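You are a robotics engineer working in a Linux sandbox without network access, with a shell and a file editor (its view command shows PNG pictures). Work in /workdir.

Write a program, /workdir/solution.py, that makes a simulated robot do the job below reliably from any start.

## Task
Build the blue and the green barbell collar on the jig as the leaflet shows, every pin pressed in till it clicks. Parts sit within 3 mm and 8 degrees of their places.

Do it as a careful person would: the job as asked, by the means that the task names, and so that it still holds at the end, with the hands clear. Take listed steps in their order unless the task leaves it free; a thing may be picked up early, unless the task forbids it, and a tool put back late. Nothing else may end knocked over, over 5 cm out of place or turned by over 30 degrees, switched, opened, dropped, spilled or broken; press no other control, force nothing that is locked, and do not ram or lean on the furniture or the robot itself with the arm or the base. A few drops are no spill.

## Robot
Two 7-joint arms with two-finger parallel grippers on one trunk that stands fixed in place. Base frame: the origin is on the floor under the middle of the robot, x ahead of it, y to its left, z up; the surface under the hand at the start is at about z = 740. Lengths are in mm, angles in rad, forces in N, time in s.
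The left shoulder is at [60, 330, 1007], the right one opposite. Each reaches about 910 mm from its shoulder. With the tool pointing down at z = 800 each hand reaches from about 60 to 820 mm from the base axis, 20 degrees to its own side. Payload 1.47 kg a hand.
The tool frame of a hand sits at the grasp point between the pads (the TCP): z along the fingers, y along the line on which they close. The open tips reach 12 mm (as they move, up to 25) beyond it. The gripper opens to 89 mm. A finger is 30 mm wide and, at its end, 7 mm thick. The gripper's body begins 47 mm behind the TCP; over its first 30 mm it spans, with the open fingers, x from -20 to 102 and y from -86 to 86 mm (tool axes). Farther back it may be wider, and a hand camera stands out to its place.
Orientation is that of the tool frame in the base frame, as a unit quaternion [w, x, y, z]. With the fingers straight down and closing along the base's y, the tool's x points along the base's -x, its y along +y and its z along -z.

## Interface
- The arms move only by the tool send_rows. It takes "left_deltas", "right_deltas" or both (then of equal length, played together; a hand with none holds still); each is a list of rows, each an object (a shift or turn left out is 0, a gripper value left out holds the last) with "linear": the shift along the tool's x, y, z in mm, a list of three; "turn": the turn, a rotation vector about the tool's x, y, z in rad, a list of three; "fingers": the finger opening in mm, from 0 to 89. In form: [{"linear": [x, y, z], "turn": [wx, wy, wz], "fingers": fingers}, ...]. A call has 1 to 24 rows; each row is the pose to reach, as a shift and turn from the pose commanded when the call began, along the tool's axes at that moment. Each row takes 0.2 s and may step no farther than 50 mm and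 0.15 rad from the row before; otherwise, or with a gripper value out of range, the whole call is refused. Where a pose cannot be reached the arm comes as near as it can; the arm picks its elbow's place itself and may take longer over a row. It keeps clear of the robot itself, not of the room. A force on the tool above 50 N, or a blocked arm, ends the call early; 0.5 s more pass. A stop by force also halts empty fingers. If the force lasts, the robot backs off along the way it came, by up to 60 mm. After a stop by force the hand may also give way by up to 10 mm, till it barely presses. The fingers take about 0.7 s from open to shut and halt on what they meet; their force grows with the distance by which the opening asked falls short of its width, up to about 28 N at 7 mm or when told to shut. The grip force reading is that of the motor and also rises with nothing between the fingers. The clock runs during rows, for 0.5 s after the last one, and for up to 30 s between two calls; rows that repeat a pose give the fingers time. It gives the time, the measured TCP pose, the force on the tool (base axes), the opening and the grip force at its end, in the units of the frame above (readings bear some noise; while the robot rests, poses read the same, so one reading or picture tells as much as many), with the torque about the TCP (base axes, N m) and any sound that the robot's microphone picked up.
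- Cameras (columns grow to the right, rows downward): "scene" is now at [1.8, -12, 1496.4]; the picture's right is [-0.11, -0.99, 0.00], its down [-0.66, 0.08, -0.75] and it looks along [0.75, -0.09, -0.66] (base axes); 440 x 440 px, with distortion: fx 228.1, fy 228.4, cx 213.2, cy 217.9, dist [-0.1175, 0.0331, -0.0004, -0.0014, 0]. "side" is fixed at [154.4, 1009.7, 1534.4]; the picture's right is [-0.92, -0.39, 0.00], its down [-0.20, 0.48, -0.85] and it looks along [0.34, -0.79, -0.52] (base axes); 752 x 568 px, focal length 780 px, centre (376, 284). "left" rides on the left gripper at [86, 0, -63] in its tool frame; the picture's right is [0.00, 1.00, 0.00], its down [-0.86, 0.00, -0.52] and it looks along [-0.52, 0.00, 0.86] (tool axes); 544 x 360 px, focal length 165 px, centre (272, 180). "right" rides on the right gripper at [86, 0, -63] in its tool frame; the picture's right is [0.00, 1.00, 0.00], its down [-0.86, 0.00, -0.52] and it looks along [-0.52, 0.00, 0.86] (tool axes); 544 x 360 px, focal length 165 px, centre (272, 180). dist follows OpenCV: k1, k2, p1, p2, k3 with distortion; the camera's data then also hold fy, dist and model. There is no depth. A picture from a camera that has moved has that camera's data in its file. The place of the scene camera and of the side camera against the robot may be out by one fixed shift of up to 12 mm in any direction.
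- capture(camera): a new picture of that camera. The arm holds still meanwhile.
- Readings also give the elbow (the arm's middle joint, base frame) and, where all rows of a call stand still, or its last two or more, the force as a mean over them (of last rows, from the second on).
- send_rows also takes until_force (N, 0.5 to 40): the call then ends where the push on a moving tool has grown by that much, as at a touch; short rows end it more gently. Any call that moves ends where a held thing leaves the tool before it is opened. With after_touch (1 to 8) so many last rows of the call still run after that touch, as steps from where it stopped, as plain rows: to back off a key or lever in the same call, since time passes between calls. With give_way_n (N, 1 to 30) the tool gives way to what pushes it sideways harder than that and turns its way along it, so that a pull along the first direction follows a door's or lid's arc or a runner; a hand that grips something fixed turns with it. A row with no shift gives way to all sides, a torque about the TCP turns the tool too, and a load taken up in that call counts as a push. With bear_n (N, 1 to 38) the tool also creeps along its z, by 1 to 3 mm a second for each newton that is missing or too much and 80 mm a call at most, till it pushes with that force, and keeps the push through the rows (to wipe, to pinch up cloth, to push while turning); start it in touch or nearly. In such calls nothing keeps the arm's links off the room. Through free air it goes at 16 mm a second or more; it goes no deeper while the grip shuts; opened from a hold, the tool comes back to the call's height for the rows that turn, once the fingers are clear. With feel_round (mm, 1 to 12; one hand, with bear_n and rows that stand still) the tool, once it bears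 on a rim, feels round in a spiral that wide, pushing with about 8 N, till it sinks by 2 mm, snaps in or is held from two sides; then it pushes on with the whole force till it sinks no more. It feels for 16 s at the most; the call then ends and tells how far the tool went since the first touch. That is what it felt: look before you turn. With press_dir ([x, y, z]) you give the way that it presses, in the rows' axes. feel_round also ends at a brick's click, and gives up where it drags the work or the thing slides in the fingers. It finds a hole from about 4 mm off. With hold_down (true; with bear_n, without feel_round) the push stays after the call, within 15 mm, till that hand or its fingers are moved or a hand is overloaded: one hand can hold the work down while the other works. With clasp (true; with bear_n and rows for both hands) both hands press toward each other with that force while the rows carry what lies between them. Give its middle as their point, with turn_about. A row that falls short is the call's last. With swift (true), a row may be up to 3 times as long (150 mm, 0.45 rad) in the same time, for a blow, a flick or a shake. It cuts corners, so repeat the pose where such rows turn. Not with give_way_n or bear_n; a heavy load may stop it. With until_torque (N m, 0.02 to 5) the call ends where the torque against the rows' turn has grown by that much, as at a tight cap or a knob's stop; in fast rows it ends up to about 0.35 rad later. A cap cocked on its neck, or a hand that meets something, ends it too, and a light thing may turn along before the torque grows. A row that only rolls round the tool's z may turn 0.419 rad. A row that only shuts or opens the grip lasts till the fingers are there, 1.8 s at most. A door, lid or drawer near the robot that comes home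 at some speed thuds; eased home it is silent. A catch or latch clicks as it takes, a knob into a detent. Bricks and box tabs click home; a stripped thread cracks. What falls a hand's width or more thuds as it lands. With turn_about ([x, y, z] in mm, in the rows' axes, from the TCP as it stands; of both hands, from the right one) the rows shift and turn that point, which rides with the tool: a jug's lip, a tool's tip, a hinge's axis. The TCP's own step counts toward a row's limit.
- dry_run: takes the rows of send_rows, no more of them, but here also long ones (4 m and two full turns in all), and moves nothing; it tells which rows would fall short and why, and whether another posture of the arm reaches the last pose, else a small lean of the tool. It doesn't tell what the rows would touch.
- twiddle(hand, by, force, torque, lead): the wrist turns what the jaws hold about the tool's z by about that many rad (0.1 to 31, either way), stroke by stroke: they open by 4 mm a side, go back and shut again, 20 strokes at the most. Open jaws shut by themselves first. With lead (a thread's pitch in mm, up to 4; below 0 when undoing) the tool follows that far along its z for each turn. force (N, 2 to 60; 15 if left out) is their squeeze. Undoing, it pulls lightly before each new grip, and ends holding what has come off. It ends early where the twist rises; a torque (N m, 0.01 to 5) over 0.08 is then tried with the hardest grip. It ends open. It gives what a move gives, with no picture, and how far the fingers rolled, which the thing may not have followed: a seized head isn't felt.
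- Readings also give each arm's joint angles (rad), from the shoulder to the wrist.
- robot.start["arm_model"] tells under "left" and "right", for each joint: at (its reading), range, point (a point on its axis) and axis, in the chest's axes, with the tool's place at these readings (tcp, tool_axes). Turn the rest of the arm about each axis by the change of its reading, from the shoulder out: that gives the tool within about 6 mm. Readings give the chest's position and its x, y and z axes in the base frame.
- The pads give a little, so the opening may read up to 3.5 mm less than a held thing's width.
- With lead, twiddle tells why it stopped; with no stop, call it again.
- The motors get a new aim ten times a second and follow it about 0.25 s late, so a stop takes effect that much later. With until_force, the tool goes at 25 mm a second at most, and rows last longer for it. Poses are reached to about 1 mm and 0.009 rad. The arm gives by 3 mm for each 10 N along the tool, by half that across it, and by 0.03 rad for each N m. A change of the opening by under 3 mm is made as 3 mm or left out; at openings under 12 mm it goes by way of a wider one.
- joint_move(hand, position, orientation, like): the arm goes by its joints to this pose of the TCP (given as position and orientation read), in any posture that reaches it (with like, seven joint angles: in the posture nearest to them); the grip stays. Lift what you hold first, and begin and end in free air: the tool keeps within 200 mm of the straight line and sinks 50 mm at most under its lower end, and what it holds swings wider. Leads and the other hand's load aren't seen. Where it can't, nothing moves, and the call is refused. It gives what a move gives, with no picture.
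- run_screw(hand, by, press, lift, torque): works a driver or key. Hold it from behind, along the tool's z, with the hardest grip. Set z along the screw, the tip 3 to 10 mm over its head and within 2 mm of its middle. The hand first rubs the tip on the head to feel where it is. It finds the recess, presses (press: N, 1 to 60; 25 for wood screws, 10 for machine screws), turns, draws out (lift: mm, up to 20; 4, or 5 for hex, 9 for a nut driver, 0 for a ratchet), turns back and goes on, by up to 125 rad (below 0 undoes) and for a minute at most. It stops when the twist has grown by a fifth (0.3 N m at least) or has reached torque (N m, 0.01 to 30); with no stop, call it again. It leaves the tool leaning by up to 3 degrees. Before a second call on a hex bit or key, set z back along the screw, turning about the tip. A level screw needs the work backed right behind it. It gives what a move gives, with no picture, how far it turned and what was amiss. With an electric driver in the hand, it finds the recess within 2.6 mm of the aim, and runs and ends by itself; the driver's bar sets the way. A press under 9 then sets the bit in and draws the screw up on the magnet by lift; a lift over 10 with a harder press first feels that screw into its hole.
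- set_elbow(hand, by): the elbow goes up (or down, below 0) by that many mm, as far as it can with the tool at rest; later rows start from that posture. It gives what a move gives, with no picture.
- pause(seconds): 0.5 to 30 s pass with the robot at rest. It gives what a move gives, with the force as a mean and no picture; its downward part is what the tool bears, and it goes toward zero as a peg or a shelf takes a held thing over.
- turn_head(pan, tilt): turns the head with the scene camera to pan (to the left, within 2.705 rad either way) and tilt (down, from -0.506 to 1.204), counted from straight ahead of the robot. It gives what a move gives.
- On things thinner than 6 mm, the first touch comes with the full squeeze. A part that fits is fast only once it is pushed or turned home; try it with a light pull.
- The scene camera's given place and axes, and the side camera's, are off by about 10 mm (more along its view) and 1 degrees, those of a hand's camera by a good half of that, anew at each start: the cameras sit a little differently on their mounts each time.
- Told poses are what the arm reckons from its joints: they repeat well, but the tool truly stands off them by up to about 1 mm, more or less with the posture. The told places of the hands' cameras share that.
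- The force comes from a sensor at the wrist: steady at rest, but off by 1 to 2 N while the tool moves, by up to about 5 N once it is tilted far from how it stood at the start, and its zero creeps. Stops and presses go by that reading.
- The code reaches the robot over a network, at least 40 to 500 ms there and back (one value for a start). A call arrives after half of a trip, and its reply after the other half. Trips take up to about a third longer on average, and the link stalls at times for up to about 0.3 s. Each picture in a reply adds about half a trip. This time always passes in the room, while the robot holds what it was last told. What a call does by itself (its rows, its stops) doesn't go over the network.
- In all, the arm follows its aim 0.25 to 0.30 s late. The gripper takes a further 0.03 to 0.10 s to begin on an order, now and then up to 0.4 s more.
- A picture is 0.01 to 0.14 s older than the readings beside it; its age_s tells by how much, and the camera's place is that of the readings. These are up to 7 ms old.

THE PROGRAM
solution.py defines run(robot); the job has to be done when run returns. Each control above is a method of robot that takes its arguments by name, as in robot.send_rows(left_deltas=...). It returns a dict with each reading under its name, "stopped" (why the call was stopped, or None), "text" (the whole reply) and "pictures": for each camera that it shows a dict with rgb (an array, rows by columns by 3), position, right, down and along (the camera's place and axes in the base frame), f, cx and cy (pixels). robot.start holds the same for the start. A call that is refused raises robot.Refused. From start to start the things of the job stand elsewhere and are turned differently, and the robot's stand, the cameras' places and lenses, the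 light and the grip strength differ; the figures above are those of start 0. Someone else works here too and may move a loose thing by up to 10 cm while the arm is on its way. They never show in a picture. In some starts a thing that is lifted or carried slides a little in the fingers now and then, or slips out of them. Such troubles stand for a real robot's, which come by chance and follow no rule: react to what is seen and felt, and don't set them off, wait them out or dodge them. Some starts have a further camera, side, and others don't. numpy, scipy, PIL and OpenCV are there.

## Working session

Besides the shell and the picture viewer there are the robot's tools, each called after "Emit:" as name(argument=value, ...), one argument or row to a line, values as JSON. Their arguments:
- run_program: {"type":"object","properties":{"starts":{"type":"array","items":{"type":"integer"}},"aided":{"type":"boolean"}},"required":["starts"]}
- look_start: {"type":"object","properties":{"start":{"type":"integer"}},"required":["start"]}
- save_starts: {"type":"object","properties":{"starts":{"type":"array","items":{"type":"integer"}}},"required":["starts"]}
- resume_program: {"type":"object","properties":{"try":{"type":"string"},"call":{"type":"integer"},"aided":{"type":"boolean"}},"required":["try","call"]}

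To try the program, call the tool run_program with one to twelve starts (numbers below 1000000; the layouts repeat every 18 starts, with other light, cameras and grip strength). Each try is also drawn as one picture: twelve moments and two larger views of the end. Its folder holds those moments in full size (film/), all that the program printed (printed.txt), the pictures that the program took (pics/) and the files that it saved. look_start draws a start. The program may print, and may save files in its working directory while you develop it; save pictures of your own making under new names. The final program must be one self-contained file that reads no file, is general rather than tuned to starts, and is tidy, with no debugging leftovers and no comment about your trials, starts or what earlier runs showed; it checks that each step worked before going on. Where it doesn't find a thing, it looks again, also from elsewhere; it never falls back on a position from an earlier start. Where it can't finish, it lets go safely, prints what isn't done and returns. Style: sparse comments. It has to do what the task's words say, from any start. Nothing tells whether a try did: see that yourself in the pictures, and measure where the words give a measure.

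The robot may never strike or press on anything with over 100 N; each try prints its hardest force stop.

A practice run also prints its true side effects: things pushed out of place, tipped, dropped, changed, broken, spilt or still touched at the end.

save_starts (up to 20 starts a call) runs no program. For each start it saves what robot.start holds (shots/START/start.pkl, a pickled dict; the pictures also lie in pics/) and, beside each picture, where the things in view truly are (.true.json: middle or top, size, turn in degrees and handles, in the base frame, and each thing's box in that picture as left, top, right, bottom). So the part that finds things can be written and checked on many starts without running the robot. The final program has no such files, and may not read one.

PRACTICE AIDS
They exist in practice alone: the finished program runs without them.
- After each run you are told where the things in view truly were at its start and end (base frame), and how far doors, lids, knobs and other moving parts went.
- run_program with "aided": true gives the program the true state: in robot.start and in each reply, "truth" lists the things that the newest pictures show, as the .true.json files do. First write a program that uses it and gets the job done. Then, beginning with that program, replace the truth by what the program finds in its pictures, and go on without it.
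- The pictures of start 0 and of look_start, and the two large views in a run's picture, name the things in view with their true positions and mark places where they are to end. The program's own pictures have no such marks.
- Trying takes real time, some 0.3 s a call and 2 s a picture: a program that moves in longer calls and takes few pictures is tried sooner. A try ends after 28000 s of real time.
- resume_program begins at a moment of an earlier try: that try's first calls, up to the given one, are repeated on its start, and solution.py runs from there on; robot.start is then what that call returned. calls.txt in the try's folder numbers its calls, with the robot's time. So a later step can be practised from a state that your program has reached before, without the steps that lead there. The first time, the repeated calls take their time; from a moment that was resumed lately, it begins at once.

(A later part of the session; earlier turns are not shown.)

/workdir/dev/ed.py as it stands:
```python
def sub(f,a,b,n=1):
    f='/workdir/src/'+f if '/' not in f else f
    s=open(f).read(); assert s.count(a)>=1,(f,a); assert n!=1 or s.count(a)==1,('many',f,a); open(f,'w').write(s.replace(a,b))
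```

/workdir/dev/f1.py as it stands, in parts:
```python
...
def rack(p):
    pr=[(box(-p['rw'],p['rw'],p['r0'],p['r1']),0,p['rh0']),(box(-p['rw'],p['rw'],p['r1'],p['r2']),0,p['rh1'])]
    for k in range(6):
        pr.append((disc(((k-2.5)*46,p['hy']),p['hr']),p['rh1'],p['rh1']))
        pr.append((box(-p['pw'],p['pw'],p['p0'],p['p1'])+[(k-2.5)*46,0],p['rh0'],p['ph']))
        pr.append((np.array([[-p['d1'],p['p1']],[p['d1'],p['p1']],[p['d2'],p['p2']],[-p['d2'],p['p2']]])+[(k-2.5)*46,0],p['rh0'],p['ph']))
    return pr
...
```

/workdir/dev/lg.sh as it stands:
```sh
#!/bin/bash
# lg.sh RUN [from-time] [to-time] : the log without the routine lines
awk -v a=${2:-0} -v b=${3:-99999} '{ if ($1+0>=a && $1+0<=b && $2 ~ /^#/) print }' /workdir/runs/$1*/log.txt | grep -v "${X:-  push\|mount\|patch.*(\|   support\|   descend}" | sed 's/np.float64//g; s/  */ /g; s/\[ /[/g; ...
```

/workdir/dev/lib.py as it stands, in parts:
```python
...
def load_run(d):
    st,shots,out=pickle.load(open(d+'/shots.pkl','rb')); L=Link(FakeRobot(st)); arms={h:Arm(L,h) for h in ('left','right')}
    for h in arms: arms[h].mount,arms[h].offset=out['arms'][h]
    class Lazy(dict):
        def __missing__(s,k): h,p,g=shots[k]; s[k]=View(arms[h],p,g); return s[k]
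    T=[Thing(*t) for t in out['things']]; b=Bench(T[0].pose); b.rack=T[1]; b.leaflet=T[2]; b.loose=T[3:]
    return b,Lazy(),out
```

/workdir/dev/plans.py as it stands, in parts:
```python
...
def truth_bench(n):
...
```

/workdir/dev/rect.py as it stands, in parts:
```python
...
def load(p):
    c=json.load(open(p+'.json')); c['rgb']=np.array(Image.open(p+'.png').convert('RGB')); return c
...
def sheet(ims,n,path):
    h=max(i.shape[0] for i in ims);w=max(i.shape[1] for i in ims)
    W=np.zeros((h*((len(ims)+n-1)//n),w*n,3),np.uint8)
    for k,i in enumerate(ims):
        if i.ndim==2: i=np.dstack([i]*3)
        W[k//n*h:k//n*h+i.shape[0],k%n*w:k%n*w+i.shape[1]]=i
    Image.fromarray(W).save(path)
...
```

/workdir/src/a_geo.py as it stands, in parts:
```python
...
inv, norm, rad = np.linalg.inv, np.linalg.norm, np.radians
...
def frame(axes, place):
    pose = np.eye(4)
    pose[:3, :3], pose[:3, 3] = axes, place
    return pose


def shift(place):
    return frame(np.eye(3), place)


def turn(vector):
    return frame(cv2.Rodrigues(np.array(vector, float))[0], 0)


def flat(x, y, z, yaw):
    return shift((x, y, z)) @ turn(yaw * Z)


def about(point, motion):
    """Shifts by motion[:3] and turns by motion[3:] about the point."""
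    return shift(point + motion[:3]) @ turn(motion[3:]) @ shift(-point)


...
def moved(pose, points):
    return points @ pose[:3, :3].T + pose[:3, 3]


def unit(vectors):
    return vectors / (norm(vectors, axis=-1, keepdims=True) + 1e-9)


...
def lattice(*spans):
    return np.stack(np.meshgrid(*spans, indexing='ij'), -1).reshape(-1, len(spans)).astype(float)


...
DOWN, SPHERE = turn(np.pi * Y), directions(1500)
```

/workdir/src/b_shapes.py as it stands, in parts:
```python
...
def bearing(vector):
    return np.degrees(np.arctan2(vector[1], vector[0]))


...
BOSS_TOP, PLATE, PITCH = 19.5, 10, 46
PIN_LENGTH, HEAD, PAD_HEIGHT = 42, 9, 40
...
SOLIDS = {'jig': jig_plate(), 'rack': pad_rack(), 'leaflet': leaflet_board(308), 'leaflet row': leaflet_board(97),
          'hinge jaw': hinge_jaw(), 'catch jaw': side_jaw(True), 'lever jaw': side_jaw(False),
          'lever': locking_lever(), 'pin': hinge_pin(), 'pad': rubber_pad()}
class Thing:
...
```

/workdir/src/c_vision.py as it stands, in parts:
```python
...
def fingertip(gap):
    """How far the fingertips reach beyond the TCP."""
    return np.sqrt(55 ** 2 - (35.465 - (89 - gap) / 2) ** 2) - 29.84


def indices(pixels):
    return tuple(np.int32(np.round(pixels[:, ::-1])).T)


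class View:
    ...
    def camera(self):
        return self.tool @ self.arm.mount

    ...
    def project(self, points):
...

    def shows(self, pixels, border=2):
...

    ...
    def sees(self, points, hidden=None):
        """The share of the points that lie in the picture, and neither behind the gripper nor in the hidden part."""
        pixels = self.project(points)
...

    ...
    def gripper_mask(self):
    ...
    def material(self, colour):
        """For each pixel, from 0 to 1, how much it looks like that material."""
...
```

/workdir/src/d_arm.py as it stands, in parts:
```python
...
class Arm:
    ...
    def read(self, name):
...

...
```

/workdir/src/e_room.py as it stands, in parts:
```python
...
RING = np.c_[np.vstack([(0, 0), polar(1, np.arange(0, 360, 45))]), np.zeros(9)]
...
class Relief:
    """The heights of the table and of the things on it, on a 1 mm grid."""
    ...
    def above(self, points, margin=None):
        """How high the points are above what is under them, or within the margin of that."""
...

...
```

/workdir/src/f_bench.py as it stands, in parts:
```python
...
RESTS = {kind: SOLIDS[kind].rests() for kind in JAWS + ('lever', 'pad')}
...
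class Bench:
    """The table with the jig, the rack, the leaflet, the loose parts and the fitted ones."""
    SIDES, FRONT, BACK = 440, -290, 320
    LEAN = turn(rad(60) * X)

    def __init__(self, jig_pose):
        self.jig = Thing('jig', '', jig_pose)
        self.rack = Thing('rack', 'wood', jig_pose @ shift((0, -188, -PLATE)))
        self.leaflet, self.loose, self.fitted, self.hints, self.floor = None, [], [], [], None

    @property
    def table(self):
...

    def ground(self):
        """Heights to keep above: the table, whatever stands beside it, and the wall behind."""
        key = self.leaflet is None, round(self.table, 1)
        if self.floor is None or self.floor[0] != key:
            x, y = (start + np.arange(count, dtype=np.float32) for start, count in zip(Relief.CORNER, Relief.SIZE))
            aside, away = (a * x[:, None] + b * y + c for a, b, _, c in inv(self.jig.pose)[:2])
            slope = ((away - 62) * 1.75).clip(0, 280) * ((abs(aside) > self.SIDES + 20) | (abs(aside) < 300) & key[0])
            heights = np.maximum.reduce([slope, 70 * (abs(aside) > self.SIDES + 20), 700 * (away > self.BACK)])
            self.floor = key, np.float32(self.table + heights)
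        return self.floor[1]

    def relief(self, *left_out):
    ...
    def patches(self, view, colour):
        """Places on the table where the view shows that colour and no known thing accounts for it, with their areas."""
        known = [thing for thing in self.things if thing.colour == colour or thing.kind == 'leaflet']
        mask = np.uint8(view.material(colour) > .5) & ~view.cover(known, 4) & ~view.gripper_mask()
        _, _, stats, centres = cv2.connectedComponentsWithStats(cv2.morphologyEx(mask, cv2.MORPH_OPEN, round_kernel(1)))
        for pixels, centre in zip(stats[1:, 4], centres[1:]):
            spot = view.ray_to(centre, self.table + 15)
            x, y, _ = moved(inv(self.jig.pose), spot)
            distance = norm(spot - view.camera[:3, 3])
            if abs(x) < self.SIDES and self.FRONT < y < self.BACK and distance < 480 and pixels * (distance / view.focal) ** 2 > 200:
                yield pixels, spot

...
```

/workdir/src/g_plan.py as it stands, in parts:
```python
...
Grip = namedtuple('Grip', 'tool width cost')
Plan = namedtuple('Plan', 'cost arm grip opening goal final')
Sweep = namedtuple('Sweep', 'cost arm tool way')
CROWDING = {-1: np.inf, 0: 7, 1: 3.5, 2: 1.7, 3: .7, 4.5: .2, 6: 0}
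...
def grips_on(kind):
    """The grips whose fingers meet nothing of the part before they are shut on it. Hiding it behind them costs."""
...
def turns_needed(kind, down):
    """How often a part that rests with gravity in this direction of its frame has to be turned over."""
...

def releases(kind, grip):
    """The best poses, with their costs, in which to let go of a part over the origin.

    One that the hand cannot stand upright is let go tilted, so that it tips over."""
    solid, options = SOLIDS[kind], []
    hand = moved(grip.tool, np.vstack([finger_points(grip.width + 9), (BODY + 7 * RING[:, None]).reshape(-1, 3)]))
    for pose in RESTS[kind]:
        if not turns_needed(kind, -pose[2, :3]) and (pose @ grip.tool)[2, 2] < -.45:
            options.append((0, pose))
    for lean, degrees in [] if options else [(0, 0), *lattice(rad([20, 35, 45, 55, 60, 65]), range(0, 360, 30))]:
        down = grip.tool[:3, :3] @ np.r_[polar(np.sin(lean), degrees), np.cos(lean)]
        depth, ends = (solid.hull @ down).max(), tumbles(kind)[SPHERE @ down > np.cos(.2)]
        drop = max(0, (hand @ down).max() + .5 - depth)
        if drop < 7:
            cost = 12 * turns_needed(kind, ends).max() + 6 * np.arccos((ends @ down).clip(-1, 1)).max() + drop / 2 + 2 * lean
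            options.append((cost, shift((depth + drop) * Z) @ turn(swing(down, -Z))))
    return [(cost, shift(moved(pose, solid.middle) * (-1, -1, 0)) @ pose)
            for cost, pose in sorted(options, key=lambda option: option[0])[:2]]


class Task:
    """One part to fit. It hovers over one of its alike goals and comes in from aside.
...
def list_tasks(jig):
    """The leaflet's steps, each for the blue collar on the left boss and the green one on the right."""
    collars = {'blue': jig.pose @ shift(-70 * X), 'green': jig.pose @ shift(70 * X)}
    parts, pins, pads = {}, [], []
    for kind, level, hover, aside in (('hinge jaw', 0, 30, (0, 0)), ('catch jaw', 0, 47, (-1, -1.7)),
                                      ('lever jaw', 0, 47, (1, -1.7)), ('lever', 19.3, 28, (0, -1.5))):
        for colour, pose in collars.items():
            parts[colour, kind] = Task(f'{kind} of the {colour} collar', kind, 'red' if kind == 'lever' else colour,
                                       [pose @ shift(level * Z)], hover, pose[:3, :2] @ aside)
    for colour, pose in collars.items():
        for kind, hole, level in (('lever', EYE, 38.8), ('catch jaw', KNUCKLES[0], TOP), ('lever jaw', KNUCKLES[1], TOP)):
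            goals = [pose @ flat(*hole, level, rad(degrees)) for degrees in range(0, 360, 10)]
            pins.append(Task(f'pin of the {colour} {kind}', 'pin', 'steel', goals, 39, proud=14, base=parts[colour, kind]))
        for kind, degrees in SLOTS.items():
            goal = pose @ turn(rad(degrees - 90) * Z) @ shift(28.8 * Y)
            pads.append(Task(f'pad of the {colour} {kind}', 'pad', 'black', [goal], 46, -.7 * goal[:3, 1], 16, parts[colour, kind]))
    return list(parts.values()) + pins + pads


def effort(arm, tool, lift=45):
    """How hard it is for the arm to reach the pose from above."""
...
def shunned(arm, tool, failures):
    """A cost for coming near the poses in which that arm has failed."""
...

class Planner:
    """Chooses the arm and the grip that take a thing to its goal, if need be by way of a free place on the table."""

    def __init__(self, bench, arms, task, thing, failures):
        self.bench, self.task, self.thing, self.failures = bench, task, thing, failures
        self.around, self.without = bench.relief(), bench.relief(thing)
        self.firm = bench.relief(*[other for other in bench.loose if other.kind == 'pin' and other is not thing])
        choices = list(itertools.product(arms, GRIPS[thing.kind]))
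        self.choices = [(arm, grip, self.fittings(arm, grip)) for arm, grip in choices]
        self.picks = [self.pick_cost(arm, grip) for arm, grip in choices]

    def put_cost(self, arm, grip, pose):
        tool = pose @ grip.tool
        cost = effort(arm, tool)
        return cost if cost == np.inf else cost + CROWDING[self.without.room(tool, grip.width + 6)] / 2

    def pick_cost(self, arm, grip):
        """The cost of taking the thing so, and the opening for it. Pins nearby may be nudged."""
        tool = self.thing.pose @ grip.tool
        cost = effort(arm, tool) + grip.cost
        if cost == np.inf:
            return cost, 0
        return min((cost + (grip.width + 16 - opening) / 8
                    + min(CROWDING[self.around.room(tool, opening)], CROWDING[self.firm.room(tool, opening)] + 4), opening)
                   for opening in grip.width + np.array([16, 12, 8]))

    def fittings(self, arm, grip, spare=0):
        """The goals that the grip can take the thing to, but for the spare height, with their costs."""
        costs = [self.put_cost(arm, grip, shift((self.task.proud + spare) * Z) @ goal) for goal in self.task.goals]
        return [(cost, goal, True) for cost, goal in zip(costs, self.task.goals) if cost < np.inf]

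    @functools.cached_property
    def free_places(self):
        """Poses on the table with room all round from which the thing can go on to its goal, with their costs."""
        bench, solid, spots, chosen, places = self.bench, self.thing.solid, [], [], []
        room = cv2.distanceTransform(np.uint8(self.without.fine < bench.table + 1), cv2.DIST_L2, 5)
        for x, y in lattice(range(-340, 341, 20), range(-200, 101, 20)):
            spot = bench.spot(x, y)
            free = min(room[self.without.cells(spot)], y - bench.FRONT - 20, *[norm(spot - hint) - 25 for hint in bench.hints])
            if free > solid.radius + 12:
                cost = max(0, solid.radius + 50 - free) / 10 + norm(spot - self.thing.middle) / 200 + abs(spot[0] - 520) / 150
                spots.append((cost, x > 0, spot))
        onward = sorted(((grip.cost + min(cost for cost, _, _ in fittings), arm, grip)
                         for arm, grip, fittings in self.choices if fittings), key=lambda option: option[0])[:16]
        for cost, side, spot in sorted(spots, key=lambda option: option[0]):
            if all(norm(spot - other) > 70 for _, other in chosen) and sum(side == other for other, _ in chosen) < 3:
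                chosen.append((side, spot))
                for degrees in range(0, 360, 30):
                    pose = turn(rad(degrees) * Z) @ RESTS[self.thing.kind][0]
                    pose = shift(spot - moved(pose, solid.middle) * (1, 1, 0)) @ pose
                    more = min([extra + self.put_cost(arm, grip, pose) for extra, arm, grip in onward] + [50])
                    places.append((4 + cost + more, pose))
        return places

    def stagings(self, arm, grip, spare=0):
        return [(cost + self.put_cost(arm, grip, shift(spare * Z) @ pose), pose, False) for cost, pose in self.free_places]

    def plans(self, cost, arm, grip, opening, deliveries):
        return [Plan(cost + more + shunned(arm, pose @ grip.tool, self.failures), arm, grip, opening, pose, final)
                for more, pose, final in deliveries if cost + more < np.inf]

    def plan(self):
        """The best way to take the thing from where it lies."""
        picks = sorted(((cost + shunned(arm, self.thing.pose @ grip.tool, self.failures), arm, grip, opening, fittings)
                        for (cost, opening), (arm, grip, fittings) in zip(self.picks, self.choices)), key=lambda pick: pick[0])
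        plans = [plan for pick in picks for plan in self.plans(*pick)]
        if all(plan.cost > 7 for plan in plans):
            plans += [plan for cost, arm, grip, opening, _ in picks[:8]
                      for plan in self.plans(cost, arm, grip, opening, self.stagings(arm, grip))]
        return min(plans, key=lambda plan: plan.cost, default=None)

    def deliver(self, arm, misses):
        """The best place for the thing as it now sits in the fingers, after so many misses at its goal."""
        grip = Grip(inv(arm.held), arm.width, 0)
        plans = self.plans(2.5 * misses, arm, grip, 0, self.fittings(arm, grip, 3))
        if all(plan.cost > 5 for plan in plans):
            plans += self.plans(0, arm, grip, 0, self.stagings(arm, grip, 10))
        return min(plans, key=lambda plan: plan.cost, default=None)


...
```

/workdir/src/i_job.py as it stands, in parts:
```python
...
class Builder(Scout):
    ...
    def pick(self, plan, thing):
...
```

```bash
cd /workdir; python - <<'E'
import sys; sys.path.insert(0,'dev')
from ed import sub
f='src/g_plan.py'
s=open(f).read(); i=s.index('class Planner:')
s=s[:i]+'''class Planner:
    """Chooses the arm and the grip that take a thing to its goal, if need be by way of a free place on the table."""

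    def __init__(self, bench, arms, task, thing, failures):
        self.bench, self.arms, self.task, self.thing, self.failures = bench, arms, task, thing, failures
        pins = [other for other in bench.loose if other.kind == 'pin' and other is not thing]
        self.around, self.without = bench.relief(), bench.relief(thing)
        self.firm, self.bare = bench.relief(*pins), bench.relief(thing, *pins)
        self.choices = [(arm, grip, self.fittings(arm, grip)) for grip in grips_on(thing.kind) for arm in arms]
        self.picks = [(*self.pick_cost(arm, grip), arm, grip, fittings) for arm, grip, fittings in self.choices]
        self.releases = {}

    def put_cost(self, arm, grip, pose):
        tool = pose @ grip.tool
        cost = effort(arm, tool)
        return cost if cost == np.inf else cost + CROWDING[self.without.room(tool, grip.width + 6)] / 2

    def pick_cost(self, arm, grip):
        """The cost of taking the thing so, and the opening for it. Pins nearby may be nudged."""
        tool = self.thing.pose @ grip.tool
        cost = effort(arm, tool) + grip.cost + 5 * abs(tool[2, 1])
        if cost == np.inf:
            return cost, 0
        return min((cost + abs(grip.width + 16 - opening) / 8
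                    + min(CROWDING[self.around.room(tool, opening)], CROWDING[self.firm.room(tool, opening)] + 4), opening)
                   for opening in grip.width + np.array([16, 12, 8] + [26, 38] * int(abs(tool[2, 1]) > .15)))

    def fittings(self, arm, grip, spare=0):
        """The goals that the grip can take the thing to, but for the spare height, with their costs."""
        costs = [self.put_cost(arm, grip, shift((self.task.proud + spare) * Z) @ goal) for goal in self.task.goals]
        return [(cost, goal, True) for cost, goal in zip(costs, self.task.goals) if cost < np.inf]

    @functools.cached_property
    def free_places(self):
        """Frames on the table with room all round, from which the upright thing can go on to its goal, with their costs."""
        bench, solid, spots, chosen, places = self.bench, self.thing.solid, [], [], []
        room = cv2.distanceTransform(np.uint8(self.without.fine < bench.table + 1), cv2.DIST_L2, 5)
        for x, y in lattice(range(-340, 341, 20), range(-200, 101, 20)):
            spot = bench.spot(x, y)
            free = min(room[self.without.cells(spot)], y - bench.FRONT - 20, *[norm(spot - hint) - 25 for hint in bench.hints])
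            if free > solid.radius + 12:
                cost = max(0, solid.radius + 50 - free) / 10 + norm(spot - self.thing.middle) / 200 + abs(spot[0] - 520) / 150
                spots.append((cost, x > 0, spot))
        onward = sorted(((grip.cost + min(cost for cost, _, _ in fittings), arm, grip) for arm, grip, fittings in self.choices
                         if fittings), key=lambda option: option[0])[:16]
        upright = centred(solid, RESTS[self.thing.kind][0])
        for cost, side, spot in sorted(spots, key=lambda option: option[0]):
            if all(norm(spot - other) > 70 for _, other in chosen) and sum(side == other for other, _ in chosen) < 3:
                chosen.append((side, spot))
                for degrees in range(0, 360, 30):
                    place = flat(*spot, rad(degrees))
                    more = min([extra + self.put_cost(arm, grip, place @ upright) for extra, arm, grip in onward] + [12])
                    places.append((4 + cost + more, place))
        return places

    def releases_of(self, grip):
        key = grip.tool.tobytes()
        if key not in self.releases:
            self.releases[key] = releases(self.thing.kind, grip)
        return self.releases[key]

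    def stagings(self, arm, grip, spare=0):
        return [(cost + more + self.put_cost(arm, grip, shift(spare * Z) @ place @ pose), place @ pose, False)
                for cost, place in self.free_places for more, pose in self.releases_of(grip)]

    def plans(self, cost, opening, arm, grip, deliveries):
        return [Plan(cost + more + shunned(arm, pose @ grip.tool, self.failures), arm, grip, opening, pose, final)
                for more, pose, final in deliveries if cost + more < np.inf]

    def plan(self, misses):
        """The best way to take the thing from where it lies, after so many misses at its goal."""
        picks = [(cost + shunned(arm, self.thing.pose @ grip.tool, self.failures), opening, arm, grip, fittings)
                 for cost, opening, arm, grip, fittings in self.picks if cost < np.inf]
        plans = [plan for cost, *way in picks for plan in self.plans(cost + 2.5 * misses, *way)]
        if all(plan.cost > 7 for plan in plans):
            picks.sort(key=lambda pick: pick[0] + min([cost for cost, _ in self.releases_of(pick[3])] + [np.inf]))
            plans += [plan for *way, _ in picks[:8] for plan in self.plans(*way, self.stagings(*way[2:]))]
        return min(plans, key=lambda plan: plan.cost, default=None)

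    def deliver(self, arm, misses):
        """The best place for the thing as it now sits in the fingers, after so many misses at its goal."""
        grip = Grip(inv(arm.held), arm.width, 0)
        plans = self.plans(2.5 * misses, 0, arm, grip, self.fittings(arm, grip, 3))
        if all(plan.cost > 5 for plan in plans):
            plans += self.plans(0, 0, arm, grip, self.stagings(arm, grip, 3 if plans or self.fittings(arm, grip) else 0) or [])
        return min(plans, key=lambda plan: plan.cost, default=None)

    @functools.cached_property
    def remoteness(self):
        """For each cell of the relief, how far it is from a place where the thing could be gripped with ease."""
        bench, cells = self.bench, lattice(*[start + np.arange(count) for start, count in zip(Relief.CORNER, Relief.SIZE)])
        room = cv2.distanceTransform(np.uint8(self.bare.fine < bench.table + 1), cv2.DIST_L2, 5)
        reach = np.min([abs(norm(cells - arm.shoulder[:2], axis=1) - 470) for arm in self.arms], 0)
        easy = (reach < 160) & (bench.inset(np.c_[cells, 0 * reach]) > 60)
        return cv2.distanceTransform(np.uint8(~easy.reshape(room.shape) | (room < self.thing.solid.radius + 22)), cv2.DIST_L2, 5)

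    @functools.cached_property
    def pushes(self):
        """Straight ways for the shut fingertips that take the thing nearer to such a place: cost, start and shift."""
        thing, cells, body = self.thing, self.bare.cells, moved(self.thing.pose, self.thing.solid.hull)
        centre = moved(thing.pose, HEAD / 2 * Z) if thing.kind == 'pin' else thing.middle
        centre[2] = max(self.bench.table, body[:, 2].min())
        room = cv2.distanceTransform(np.uint8(self.bare.fine < centre[2] + 2), cv2.DIST_L2, 5)
        lengths, tips, pushes = np.arange(0, 340, 4), lattice(np.linspace(-15, 15, 9), (-7, 0, 7), [0]), []
        for degrees, edgewise, aside in lattice(range(0, 360, 15), (0, 1), range(-14, 15, 2)):
            axes = (self.bench.jig.pose @ turn(rad(degrees) * Z))[:3, :3]
            way, half, lead = axes[:, 1], 15 - 8 * edgewise, 16 + 8 * edgewise
            rear = body[(body @ way).argmin()] - centre
            start = frame(axes, centre + aside * axes[:, 0] + way * (rear @ way - lead)) @ turn(edgewise * np.pi / 2 * Z)
            margin = np.minimum.accumulate(room[cells(moved(start, tips) + way * lengths[:, None, None])].min(1))
            trail = centre + way * (lengths[:, None] - 9).clip(0)
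            remote, inset = self.remoteness[cells(trail)], self.bench.inset(trail)
            astray = np.maximum(abs(np.array([0, rear @ axes[:, 0]]) - aside) - half + 6, 0)
            costs = (lengths * (1 + astray.sum() / 6 + edgewise) / 130 + 6 / (margin + .1) + remote / 20 + 3 * (remote > 0)
                     + (90 - inset).clip(0) / 30 + abs(aside) / 14 + 2 * edgewise)
            costs[(margin < 2.5) | (np.minimum.accumulate(room[cells(trail)]) < 2) | (lengths < 36) | (abs(aside) >= half)
                  | (inset < min(50, inset[0] - 3)) | (remote > max(0, remote[0] - 12))] = np.inf
            for limit in {costs.argmin() + 1, costs.argmin() // 2 + 1}:
                pushes.append((costs[:limit].min(), start, way * lengths[costs[:limit].argmin()]))
        return [push for push in sorted(pushes, key=lambda push: push[0])[:80] if push[0] < np.inf]

    def sweep(self):
        """The best push for a thing that lies in a tight or a far place."""
        sweeps, leans = [], np.vstack([0 * X, rad(12) * RING[1:], rad(24) * RING[1:]])
        for (cost, start, way), lean, yaw in itertools.product(self.pushes, leans, (0, np.pi)):
            tip = about(start[:3, 3], np.r_[0 * X, lean]) @ start @ turn(yaw * Z) @ DOWN
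            lift = 1 + 15 * abs(tip[2, 0]) + 7 * abs(tip[2, 1])
            tool = shift(lift * Z) @ tip @ shift(-fingertip(0) * Z)
            for arm in self.arms if lift < 7 else ():
                strain = max(effort(arm, tool), effort(arm, shift(way) @ tool))
                sweeps.append(Sweep(7 + cost + lift / 2 + strain + shunned(arm, tool, self.failures), arm, tool, way))
        for sweep in sorted((sweep for sweep in sweeps if sweep.cost < np.inf), key=lambda sweep: sweep.cost):
            shares = np.linspace(1, 0, int(norm(sweep.way) / 25) + 2)
            if self.firm.room(sweep.tool, 0) >= 0 and all(self.bare.room(shift(share * sweep.way) @ sweep.tool, 0) >= 0 for share in shares):
                return sweep
        return None
'''
s=s.replace("self.stagings(arm, grip, 3 if plans or self.fittings(arm, grip) else 0) or [])","self.stagings(arm, grip, 10))")
s=s.replace('''    return [(cost, shift(moved(pose, solid.middle) * (-1, -1, 0)) @ pose)
            for cost, pose in sorted(options, key=lambda option: option[0])[:2]]
''','''    return [(cost, centred(solid, pose)) for cost, pose in sorted(options, key=lambda option: option[0])[:2]]
''')
s=s.replace('''def releases(kind, grip):''','''def centred(solid, pose):
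    return shift(moved(pose, solid.middle) * (-1, -1, 0)) @ pose


def releases(kind, grip):''')
s=s.replace('''            cost = 12 * turns_needed(kind, ends).max() + 6 * np.arccos((ends @ down).clip(-1, 1)).max() + drop / 2 + 2 * lean
''','''            fall = depth + drop - solid.middle @ down - ((solid.hull - solid.middle) @ ends.T).max(0).min()
            cost = 12 * turns_needed(kind, ends).max() + 5 * (1 - ends @ down).max() + fall / 5 + drop / 3 + 2 * lean
''')
s=s.replace('''            goal = pose @ turn(rad(degrees - 90) * Z) @ shift(28.8 * Y)
            pads.append(Task(f'pad of the {colour} {kind}', 'pad', 'black', [goal], 46, -.7 * goal[:3, 1], 16, parts[colour, kind]))''',
'''            goal = pose @ turn(rad(degrees - 90) * Z) @ shift(28.8 * Y)
            goals = [goal, goal @ shift(PAD_HEIGHT * Z) @ DOWN]
            pads.append(Task(f'pad of the {colour} {kind}', 'pad', 'black', goals, 46, -.7 * goal[:3, 1], 20, parts[colour, kind]))''')
open(f,'w').write(s)
sub('src/f_bench.py','''    def ground(self):
        """Heights''','''    def inset(self, points):
        """How far the points are from the table's edges."""
        x, y, _ = np.moveaxis(moved(inv(self.jig.pose), points), -1, 0)
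        return np.minimum(self.SIDES - abs(x), np.minimum(y - self.FRONT, self.BACK - y))

    def ground(self):
        """Heights''')
sub('src/f_bench.py',"SIDES, FRONT, BACK = 440, -290, 320","SIDES, FRONT, BACK = 430, -275, 320")
E
grep -n "SIDES\|FRONT\|BACK" src/*.py | cut -c1-170
```

```text
src/f_bench.py:13:    SIDES, FRONT, BACK = 430, -275, 320
src/f_bench.py:36:        return np.minimum(self.SIDES - abs(x), np.minimum(y - self.FRONT, self.BACK - y))
src/f_bench.py:44:            slope = ((away - 62) * 1.75).clip(0, 280) * ((abs(aside) > self.SIDES + 20) | (abs(aside) < 300) & key[0])
src/f_bench.py:45:            heights = np.maximum.reduce([slope, 70 * (abs(aside) > self.SIDES + 20), 700 * (away > self.BACK)])
src/f_bench.py:76:            if abs(x) < self.SIDES and self.FRONT < y < self.BACK and distance < 480 and pixels * (distance / view.focal) ** 2 > 200:
src/f_bench.py:140:        within = (abs(x) < 140) & (y > -78) & (y < 62) if on_jig else (abs(x) < self.SIDES - 15) & (y > self.FRONT + 18) & (y < self.BACK - 20)
src/g_plan.py:229:            free = min(room[self.without.cells(spot)], y - bench.FRONT - 20, *[norm(spot - hint) - 25 for hint in bench.hints])
src/i_job.py:366:                LOG('SETBACK', setback)
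```

```bash
cd /workdir; python - <<'E'
import sys; sys.path.insert(0,'dev')
from ed import sub
f='src/f_bench.py'
sub(f,"((abs(aside) > self.SIDES + 20) | (abs(aside) < 300) & key[0])","(beside | (abs(aside) < 300) & key[0])")
sub(f,"70 * (abs(aside) > self.SIDES + 20), 700","70 * beside, 700")
sub(f,"            slope = ((away - 62)","            beside = abs(aside) > self.SIDES + 30\n            slope = ((away - 62)")
sub(f,'''            x, y, _ = moved(inv(self.jig.pose), spot)
            distance = norm(spot - view.camera[:3, 3])
            if abs(x) < self.SIDES and self.FRONT < y < self.BACK and distance < 480''','''            distance = norm(spot - view.camera[:3, 3])
            if self.inset(spot) > -12 and distance < 480''')
sub(f,"(abs(x) < self.SIDES - 15) & (y > self.FRONT + 18) & (y < self.BACK - 20)","(self.inset(cells) > 4) & (y < self.BACK - 20)")
sub('src/g_plan.py',"y - bench.FRONT - 20, *[","bench.inset(spot) - 5, *[")
E
nproc; cat > dev/pinplans.py <<'E'
exec(open('/workdir/dev/plans.py').read().split("if __name__")[0])
from multiprocessing import Pool
def built(n,npins=3,empty=False):
    b,arms=truth_bench(n); b.jig.pose=shift((740+PLATE-b.jig.pose[2,3])*Z)@b.jig.pose; b.rack.pose[2,3]=740; b.leaflet.pose[2,3]=740
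    T=list_tasks(b.jig); b.loose=[t for t in b.loose if t.kind=='pad' or empty]
    for t in b.loose: t.pose[2,3]=740
    for task in T[:(8+npins)*(not empty)]: b.fitted.append(Thing(task.kind,task.colour,task.goals[0]))
    return b,arms,T[8+npins]
def lie(b,x,y,yaw):
    p=b.jig.pose@flat(0,0,-PLATE,rad(yaw))@RESTS['pin'][0]; return shift((b.spot(x,y)-moved(p,SOLIDS['pin'].middle))*(1,1,0))@p
def clear(b,pose): return b.relief().above(moved(pose,SOLIDS['pin'].skin),0)>-.5
def choose(P,misses):
    plan=P.plan(misses)
    if plan is None or plan.cost>9:
        sw=P.sweep()
        if sw and (plan is None or sw.cost<plan.cost): return sw
    return plan
def trial(a):
    n,zone,seed=a; rng=np.random.default_rng(seed); early=zone=='behind'
    b,arms,task=built(n,seed%6,early)
    for _ in range(300):
        x,y,yaw={'behind':(rng.uniform(-150,150),rng.choice([67.5,rng.uniform(68,115)]),0),'late':(rng.uniform(-150,150),rng.choice([67.5,rng.uniform(68,115)]),0),'gap':(rng.uniform(-140,140),rng.uniform(-125,-80),0),'front':(rng.uniform(-150,150),rng.uniform(-250,-204),0),
          'side':(rng.choice([-1,1])*rng.uniform(143,180),rng.uniform(-200,70),0),'far':(rng.choice([-1,1])*rng.uniform(200,385),rng.uniform(60,165),0),'any':(rng.uniform(-390,390),rng.uniform(-250,100),0)}[zone]
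        pose=lie(b,x,y,rng.uniform(0,360) if y!=67.5 else rng.choice([0,180])+rng.uniform(-8,8))
        if clear(b,pose): break
    else: return None
    pin=Thing('pin','steel',pose); out='%d J%d,%d (%d,%d,%d)'%(n,*b.jig.pose[:2,3],x,y,bearing((inv(b.jig.pose)@pose)[:3,2])); t0=time.time()
    for k in range(6):
        q=moved(inv(b.jig.pose),pin.middle)
        if early and not (abs(q[0])<175 and q[1]>50): early=False; b,arms,task=built(n,seed%6)
        b.loose.append(pin); p=choose(Planner(b,arms,task,pin,[]),np.inf if early else 0); b.loose.remove(pin)
        if p is None and early: early=False; b,arms,task=built(n,seed%6); out+=' wait'; continue
        if p is None: return zone,9,out+' NONE at %d,%d'%(q[0],q[1])
        if isinstance(p,Sweep):
            out+=' sw%d:%.0f'%(norm(p.way),p.cost); pin.pose=shift(p.way-9*unit(p.way))@pin.pose; q=moved(inv(b.jig.pose),pin.middle); pose=lie(b,*q[:2],rng.uniform(0,360))
            if b.relief().above(moved(pose,SOLIDS['pin'].skin),6)>-.5: pin.pose=pose
        else:
            out+=' %s%.0f'%('F' if p.final else 's',p.cost); pin.pose=p.goal
            if p.final: return zone,k+1,out+' t%d'%(time.time()-t0)
    return zone,8,out+' LOOP'
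if __name__=='__main__':
    zones=sys.argv[1].split(','); R=[r for r in Pool(int(os.cpu_count())).map(trial,[(n,z,n+18*k+100*i) for i,z in enumerate(zones) for k in range(int(sys.argv[2])) for n in range(18)],1) if r]
    for z in zones:
        print(z,np.bincount([r[1] for r in R if r[0]==z],minlength=10)[1:])
        for r in R:
            if r[0]==z and r[1]>int(sys.argv[3]): print('   ',r[2])
E
export OMP_NUM_THREADS=1 OPENBLAS_NUM_THREADS=1; time python dev/pinplans.py behind 1 0
```

```text
2Traceback (most recent call last):
  File "/workdir/dev/pinplans.py", line 1, in <module>
    exec(open('/workdir/dev/plans.py').read().split("if __name__")[0])
    ~~~~^^^^^^^^^^^^^^^^^^^^^^^^^^^^^^^^^^^^^^^^^^^^^^^^^^^^^^^^^^^^^^
  File "<string>", line 3, in <module>
NameError: name 'GRIPS' is not defined

real	0m0.483s
user	0m0.365s
sys	0m0.088s
```

```bash
cd /workdir; sed -i '3d' dev/plans.py; export OMP_NUM_THREADS=1 OPENBLAS_NUM_THREADS=1; time python dev/pinplans.py behind 1 0
```

```text
behind [ 0 12  5  0  0  0  0  0  1]
    0 J675,-3 (-60,87,9) s9 F1 t4
    1 J675,-103 (-104,90,117) s9 F1 t5
    2 J625,47 (-68,101,107) s10 F1 t4
    3 J575,-3 (13,101,-38) s7 F1 t5
    4 J575,-53 (132,92,168) s17 F1 t5
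    5 J625,-103 (-149,67,174) wait NONE at -149,67
    6 J575,-103 (146,67,4) s14 F1 t6
    7 J675,-3 (37,110,178) sw232:25 s8 F2 t5
    8 J575,-103 (-40,89,3) s7 F1 t5
    9 J675,-3 (-114,96,157) sw232:19 s6 F1 t7
    10 J575,-103 (136,77,-127) sw80:15 s7 F1 t6
    11 J575,47 (-111,91,61) s10 s7 F2 t9
    12 J575,47 (31,89,-125) s8 F1 t5
    13 J525,-153 (94,91,17) s6 F1 t5
    14 J575,47 (-46,103,-25) s7 s6 F1 t8
    15 J575,-3 (-48,108,-12) s8 F1 t5
    16 J575,-3 (20,88,58) s8 F1 t5
    17 J525,-53 (-147,76,57) s7 F1 t4
real	0m53.643s
user	1m42.098s
sys	0m1.943s
```

```bash
cd /workdir; export OMP_NUM_THREADS=1 OPENBLAS_NUM_THREADS=1; time python dev/pinplans.py behind,late,gap,front,side,far,any 1 3
```

```text
behind [ 0 12  5  0  0  0  0  0  1]
    5 J625,-103 (-149,67,174) wait NONE at -149,67
late [3 9 3 0 0 0 0 0 3]
    0 J675,-3 (3,99,2) NONE at 3,99
    5 J625,-103 (-143,67,177) NONE at -143,67
    6 J575,-103 (130,106,-93) NONE at 130,106
gap [ 0 13  5  0  0  0  0  0  0]
front [13  5  0  0  0  0  0  0  0]
side [11  6  1  0  0  0  0  0  0]
far [10  7  0  1  0  0  0  0  0]
    6 J575,-103 (-382,98,-11) sw36:13 sw36:9 s7 F1 t13
any [13  5  0  0  0  0  0  0  0]
real	3m52.215s
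user	7m28.921s
sys	0m8.893s
```

```bash
cd /workdir; W=150 dev/lg.sh 019_start3 4190 4500 | tail -12; python - <<'E'
exec(open('/workdir/dev/lib.py').read())
b,V,out=load_run('runs/019_start3'); S=out['shows']; n=S[206][0]; st,shots,_=pickle.load(open('runs/019_start3/shots.pkl','rb')); print(n,len(shots))
t=np.array([463,9,744.]); ks=[k for k in range(n,len(shots)) if V[k].sees(t[None])>0]; ks=sorted(ks,key=lambda k:norm(V[k].camera[:3,3]-t))[:3]; ims=[]
for k in ks: ims+= [cv2.resize(np.uint8(V[k].image.clip(0,255)),None,fx=1.4,fy=1.4),cv2.resize(np.uint8(np.dstack([V[k].material('black')*255]*3)),None,fx=1.4,fy=1.4)]
sheet(ims,2,'v/a.png')
E
```

```text
4463 #2829 Traceback (most recent call last):
4463 #2829 PRINT Stopped: its part is nowhere to be seen. Not done: pad of the green lever jaw.
4475 #2832 END real 3644.01
325 377
```

View /workdir/v/a.png

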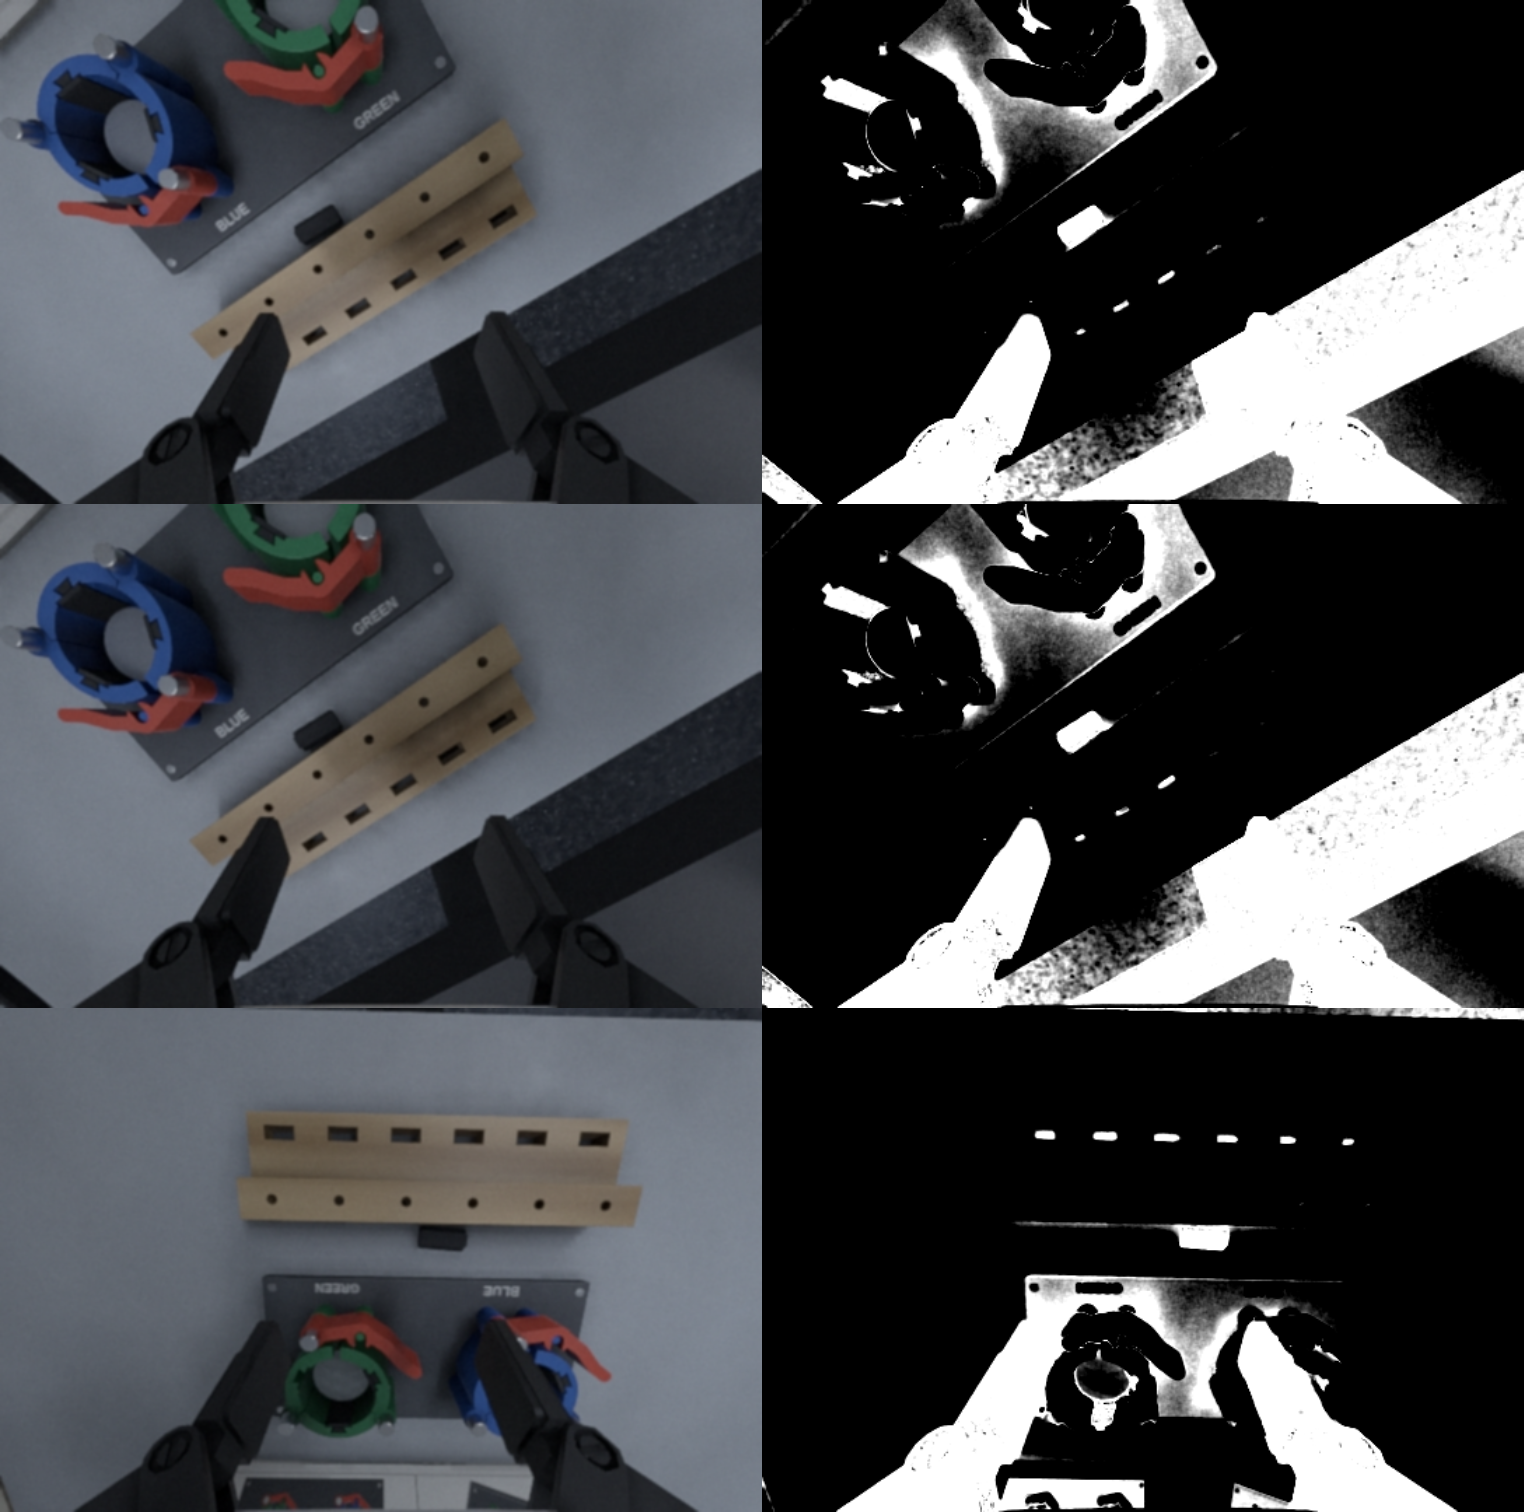

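```bash
cd /workdir; python - <<'E'
exec(open('/workdir/dev/lib.py').read())
def bright(v):
    pixels=v.image[v.gripper_mask()==0][::7]; light=pixels.mean(1); grey=pixels[(np.ptp(pixels,axis=1)<.4*light)&(light>=np.percentile(light,60))]
    return (v.image/(np.median(grey,0)+1)).max(2)
for s in range(10):
    b,V,out=load_run(f'runs/019_start{s}'); P=[];J=[]
    pads=[Thing('pad','black',b.rack.pose@shift(((k-2.5)*PITCH,-.6,0))) for k in range(6)]
    for k in range(2,9):
        v=V[k]; B=bright(v)
        for t in pads:
            q=moved(t.pose,t.solid.skin); q=q[q[:,2]>b.table+22]; q=moved(t.pose,lattice((-4,0,4),[0],(25,30,34))); px=v.project(q); px=px[v.shows(px)]
            P+=[B[i] for i in zip(*indices(px)) if not v.gripper_mask()[i]]
        q=moved(b.jig.pose,lattice(range(-30,31,10),range(-60,50,10),[-1.2])); px=v.project(q); px=px[v.shows(px)]; J+=[B[i] for i in zip(*indices(px)) if not v.gripper_mask()[i]]
    print(s,np.percentile(P,[10,50,90]),np.percentile(J,[5,50,90]))
E
```

```text
0 [0.06 0.14 0.26] [0.35 0.51 0.59]
1 [0.04 0.13 0.26] [0.34 0.49 0.57]
2 [0.05 0.12 0.24] [0.33 0.44 0.53]
3 [0.07 0.15 0.26] [0.35 0.48 0.6 ]
4 [0.06 0.14 0.27] [0.34 0.49 0.56]
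5 [0.07 0.15 0.29] [0.34 0.52 0.58]
6 [0.06 0.13 0.25] [0.32 0.46 0.54]
7 [0.09 0.17 0.29] [0.38 0.51 0.6 ]
8 [0.05 0.12 0.24] [0.32 0.45 0.54]
9 [0.07 0.16 0.26] [0.34 0.5  0.6 ]
```

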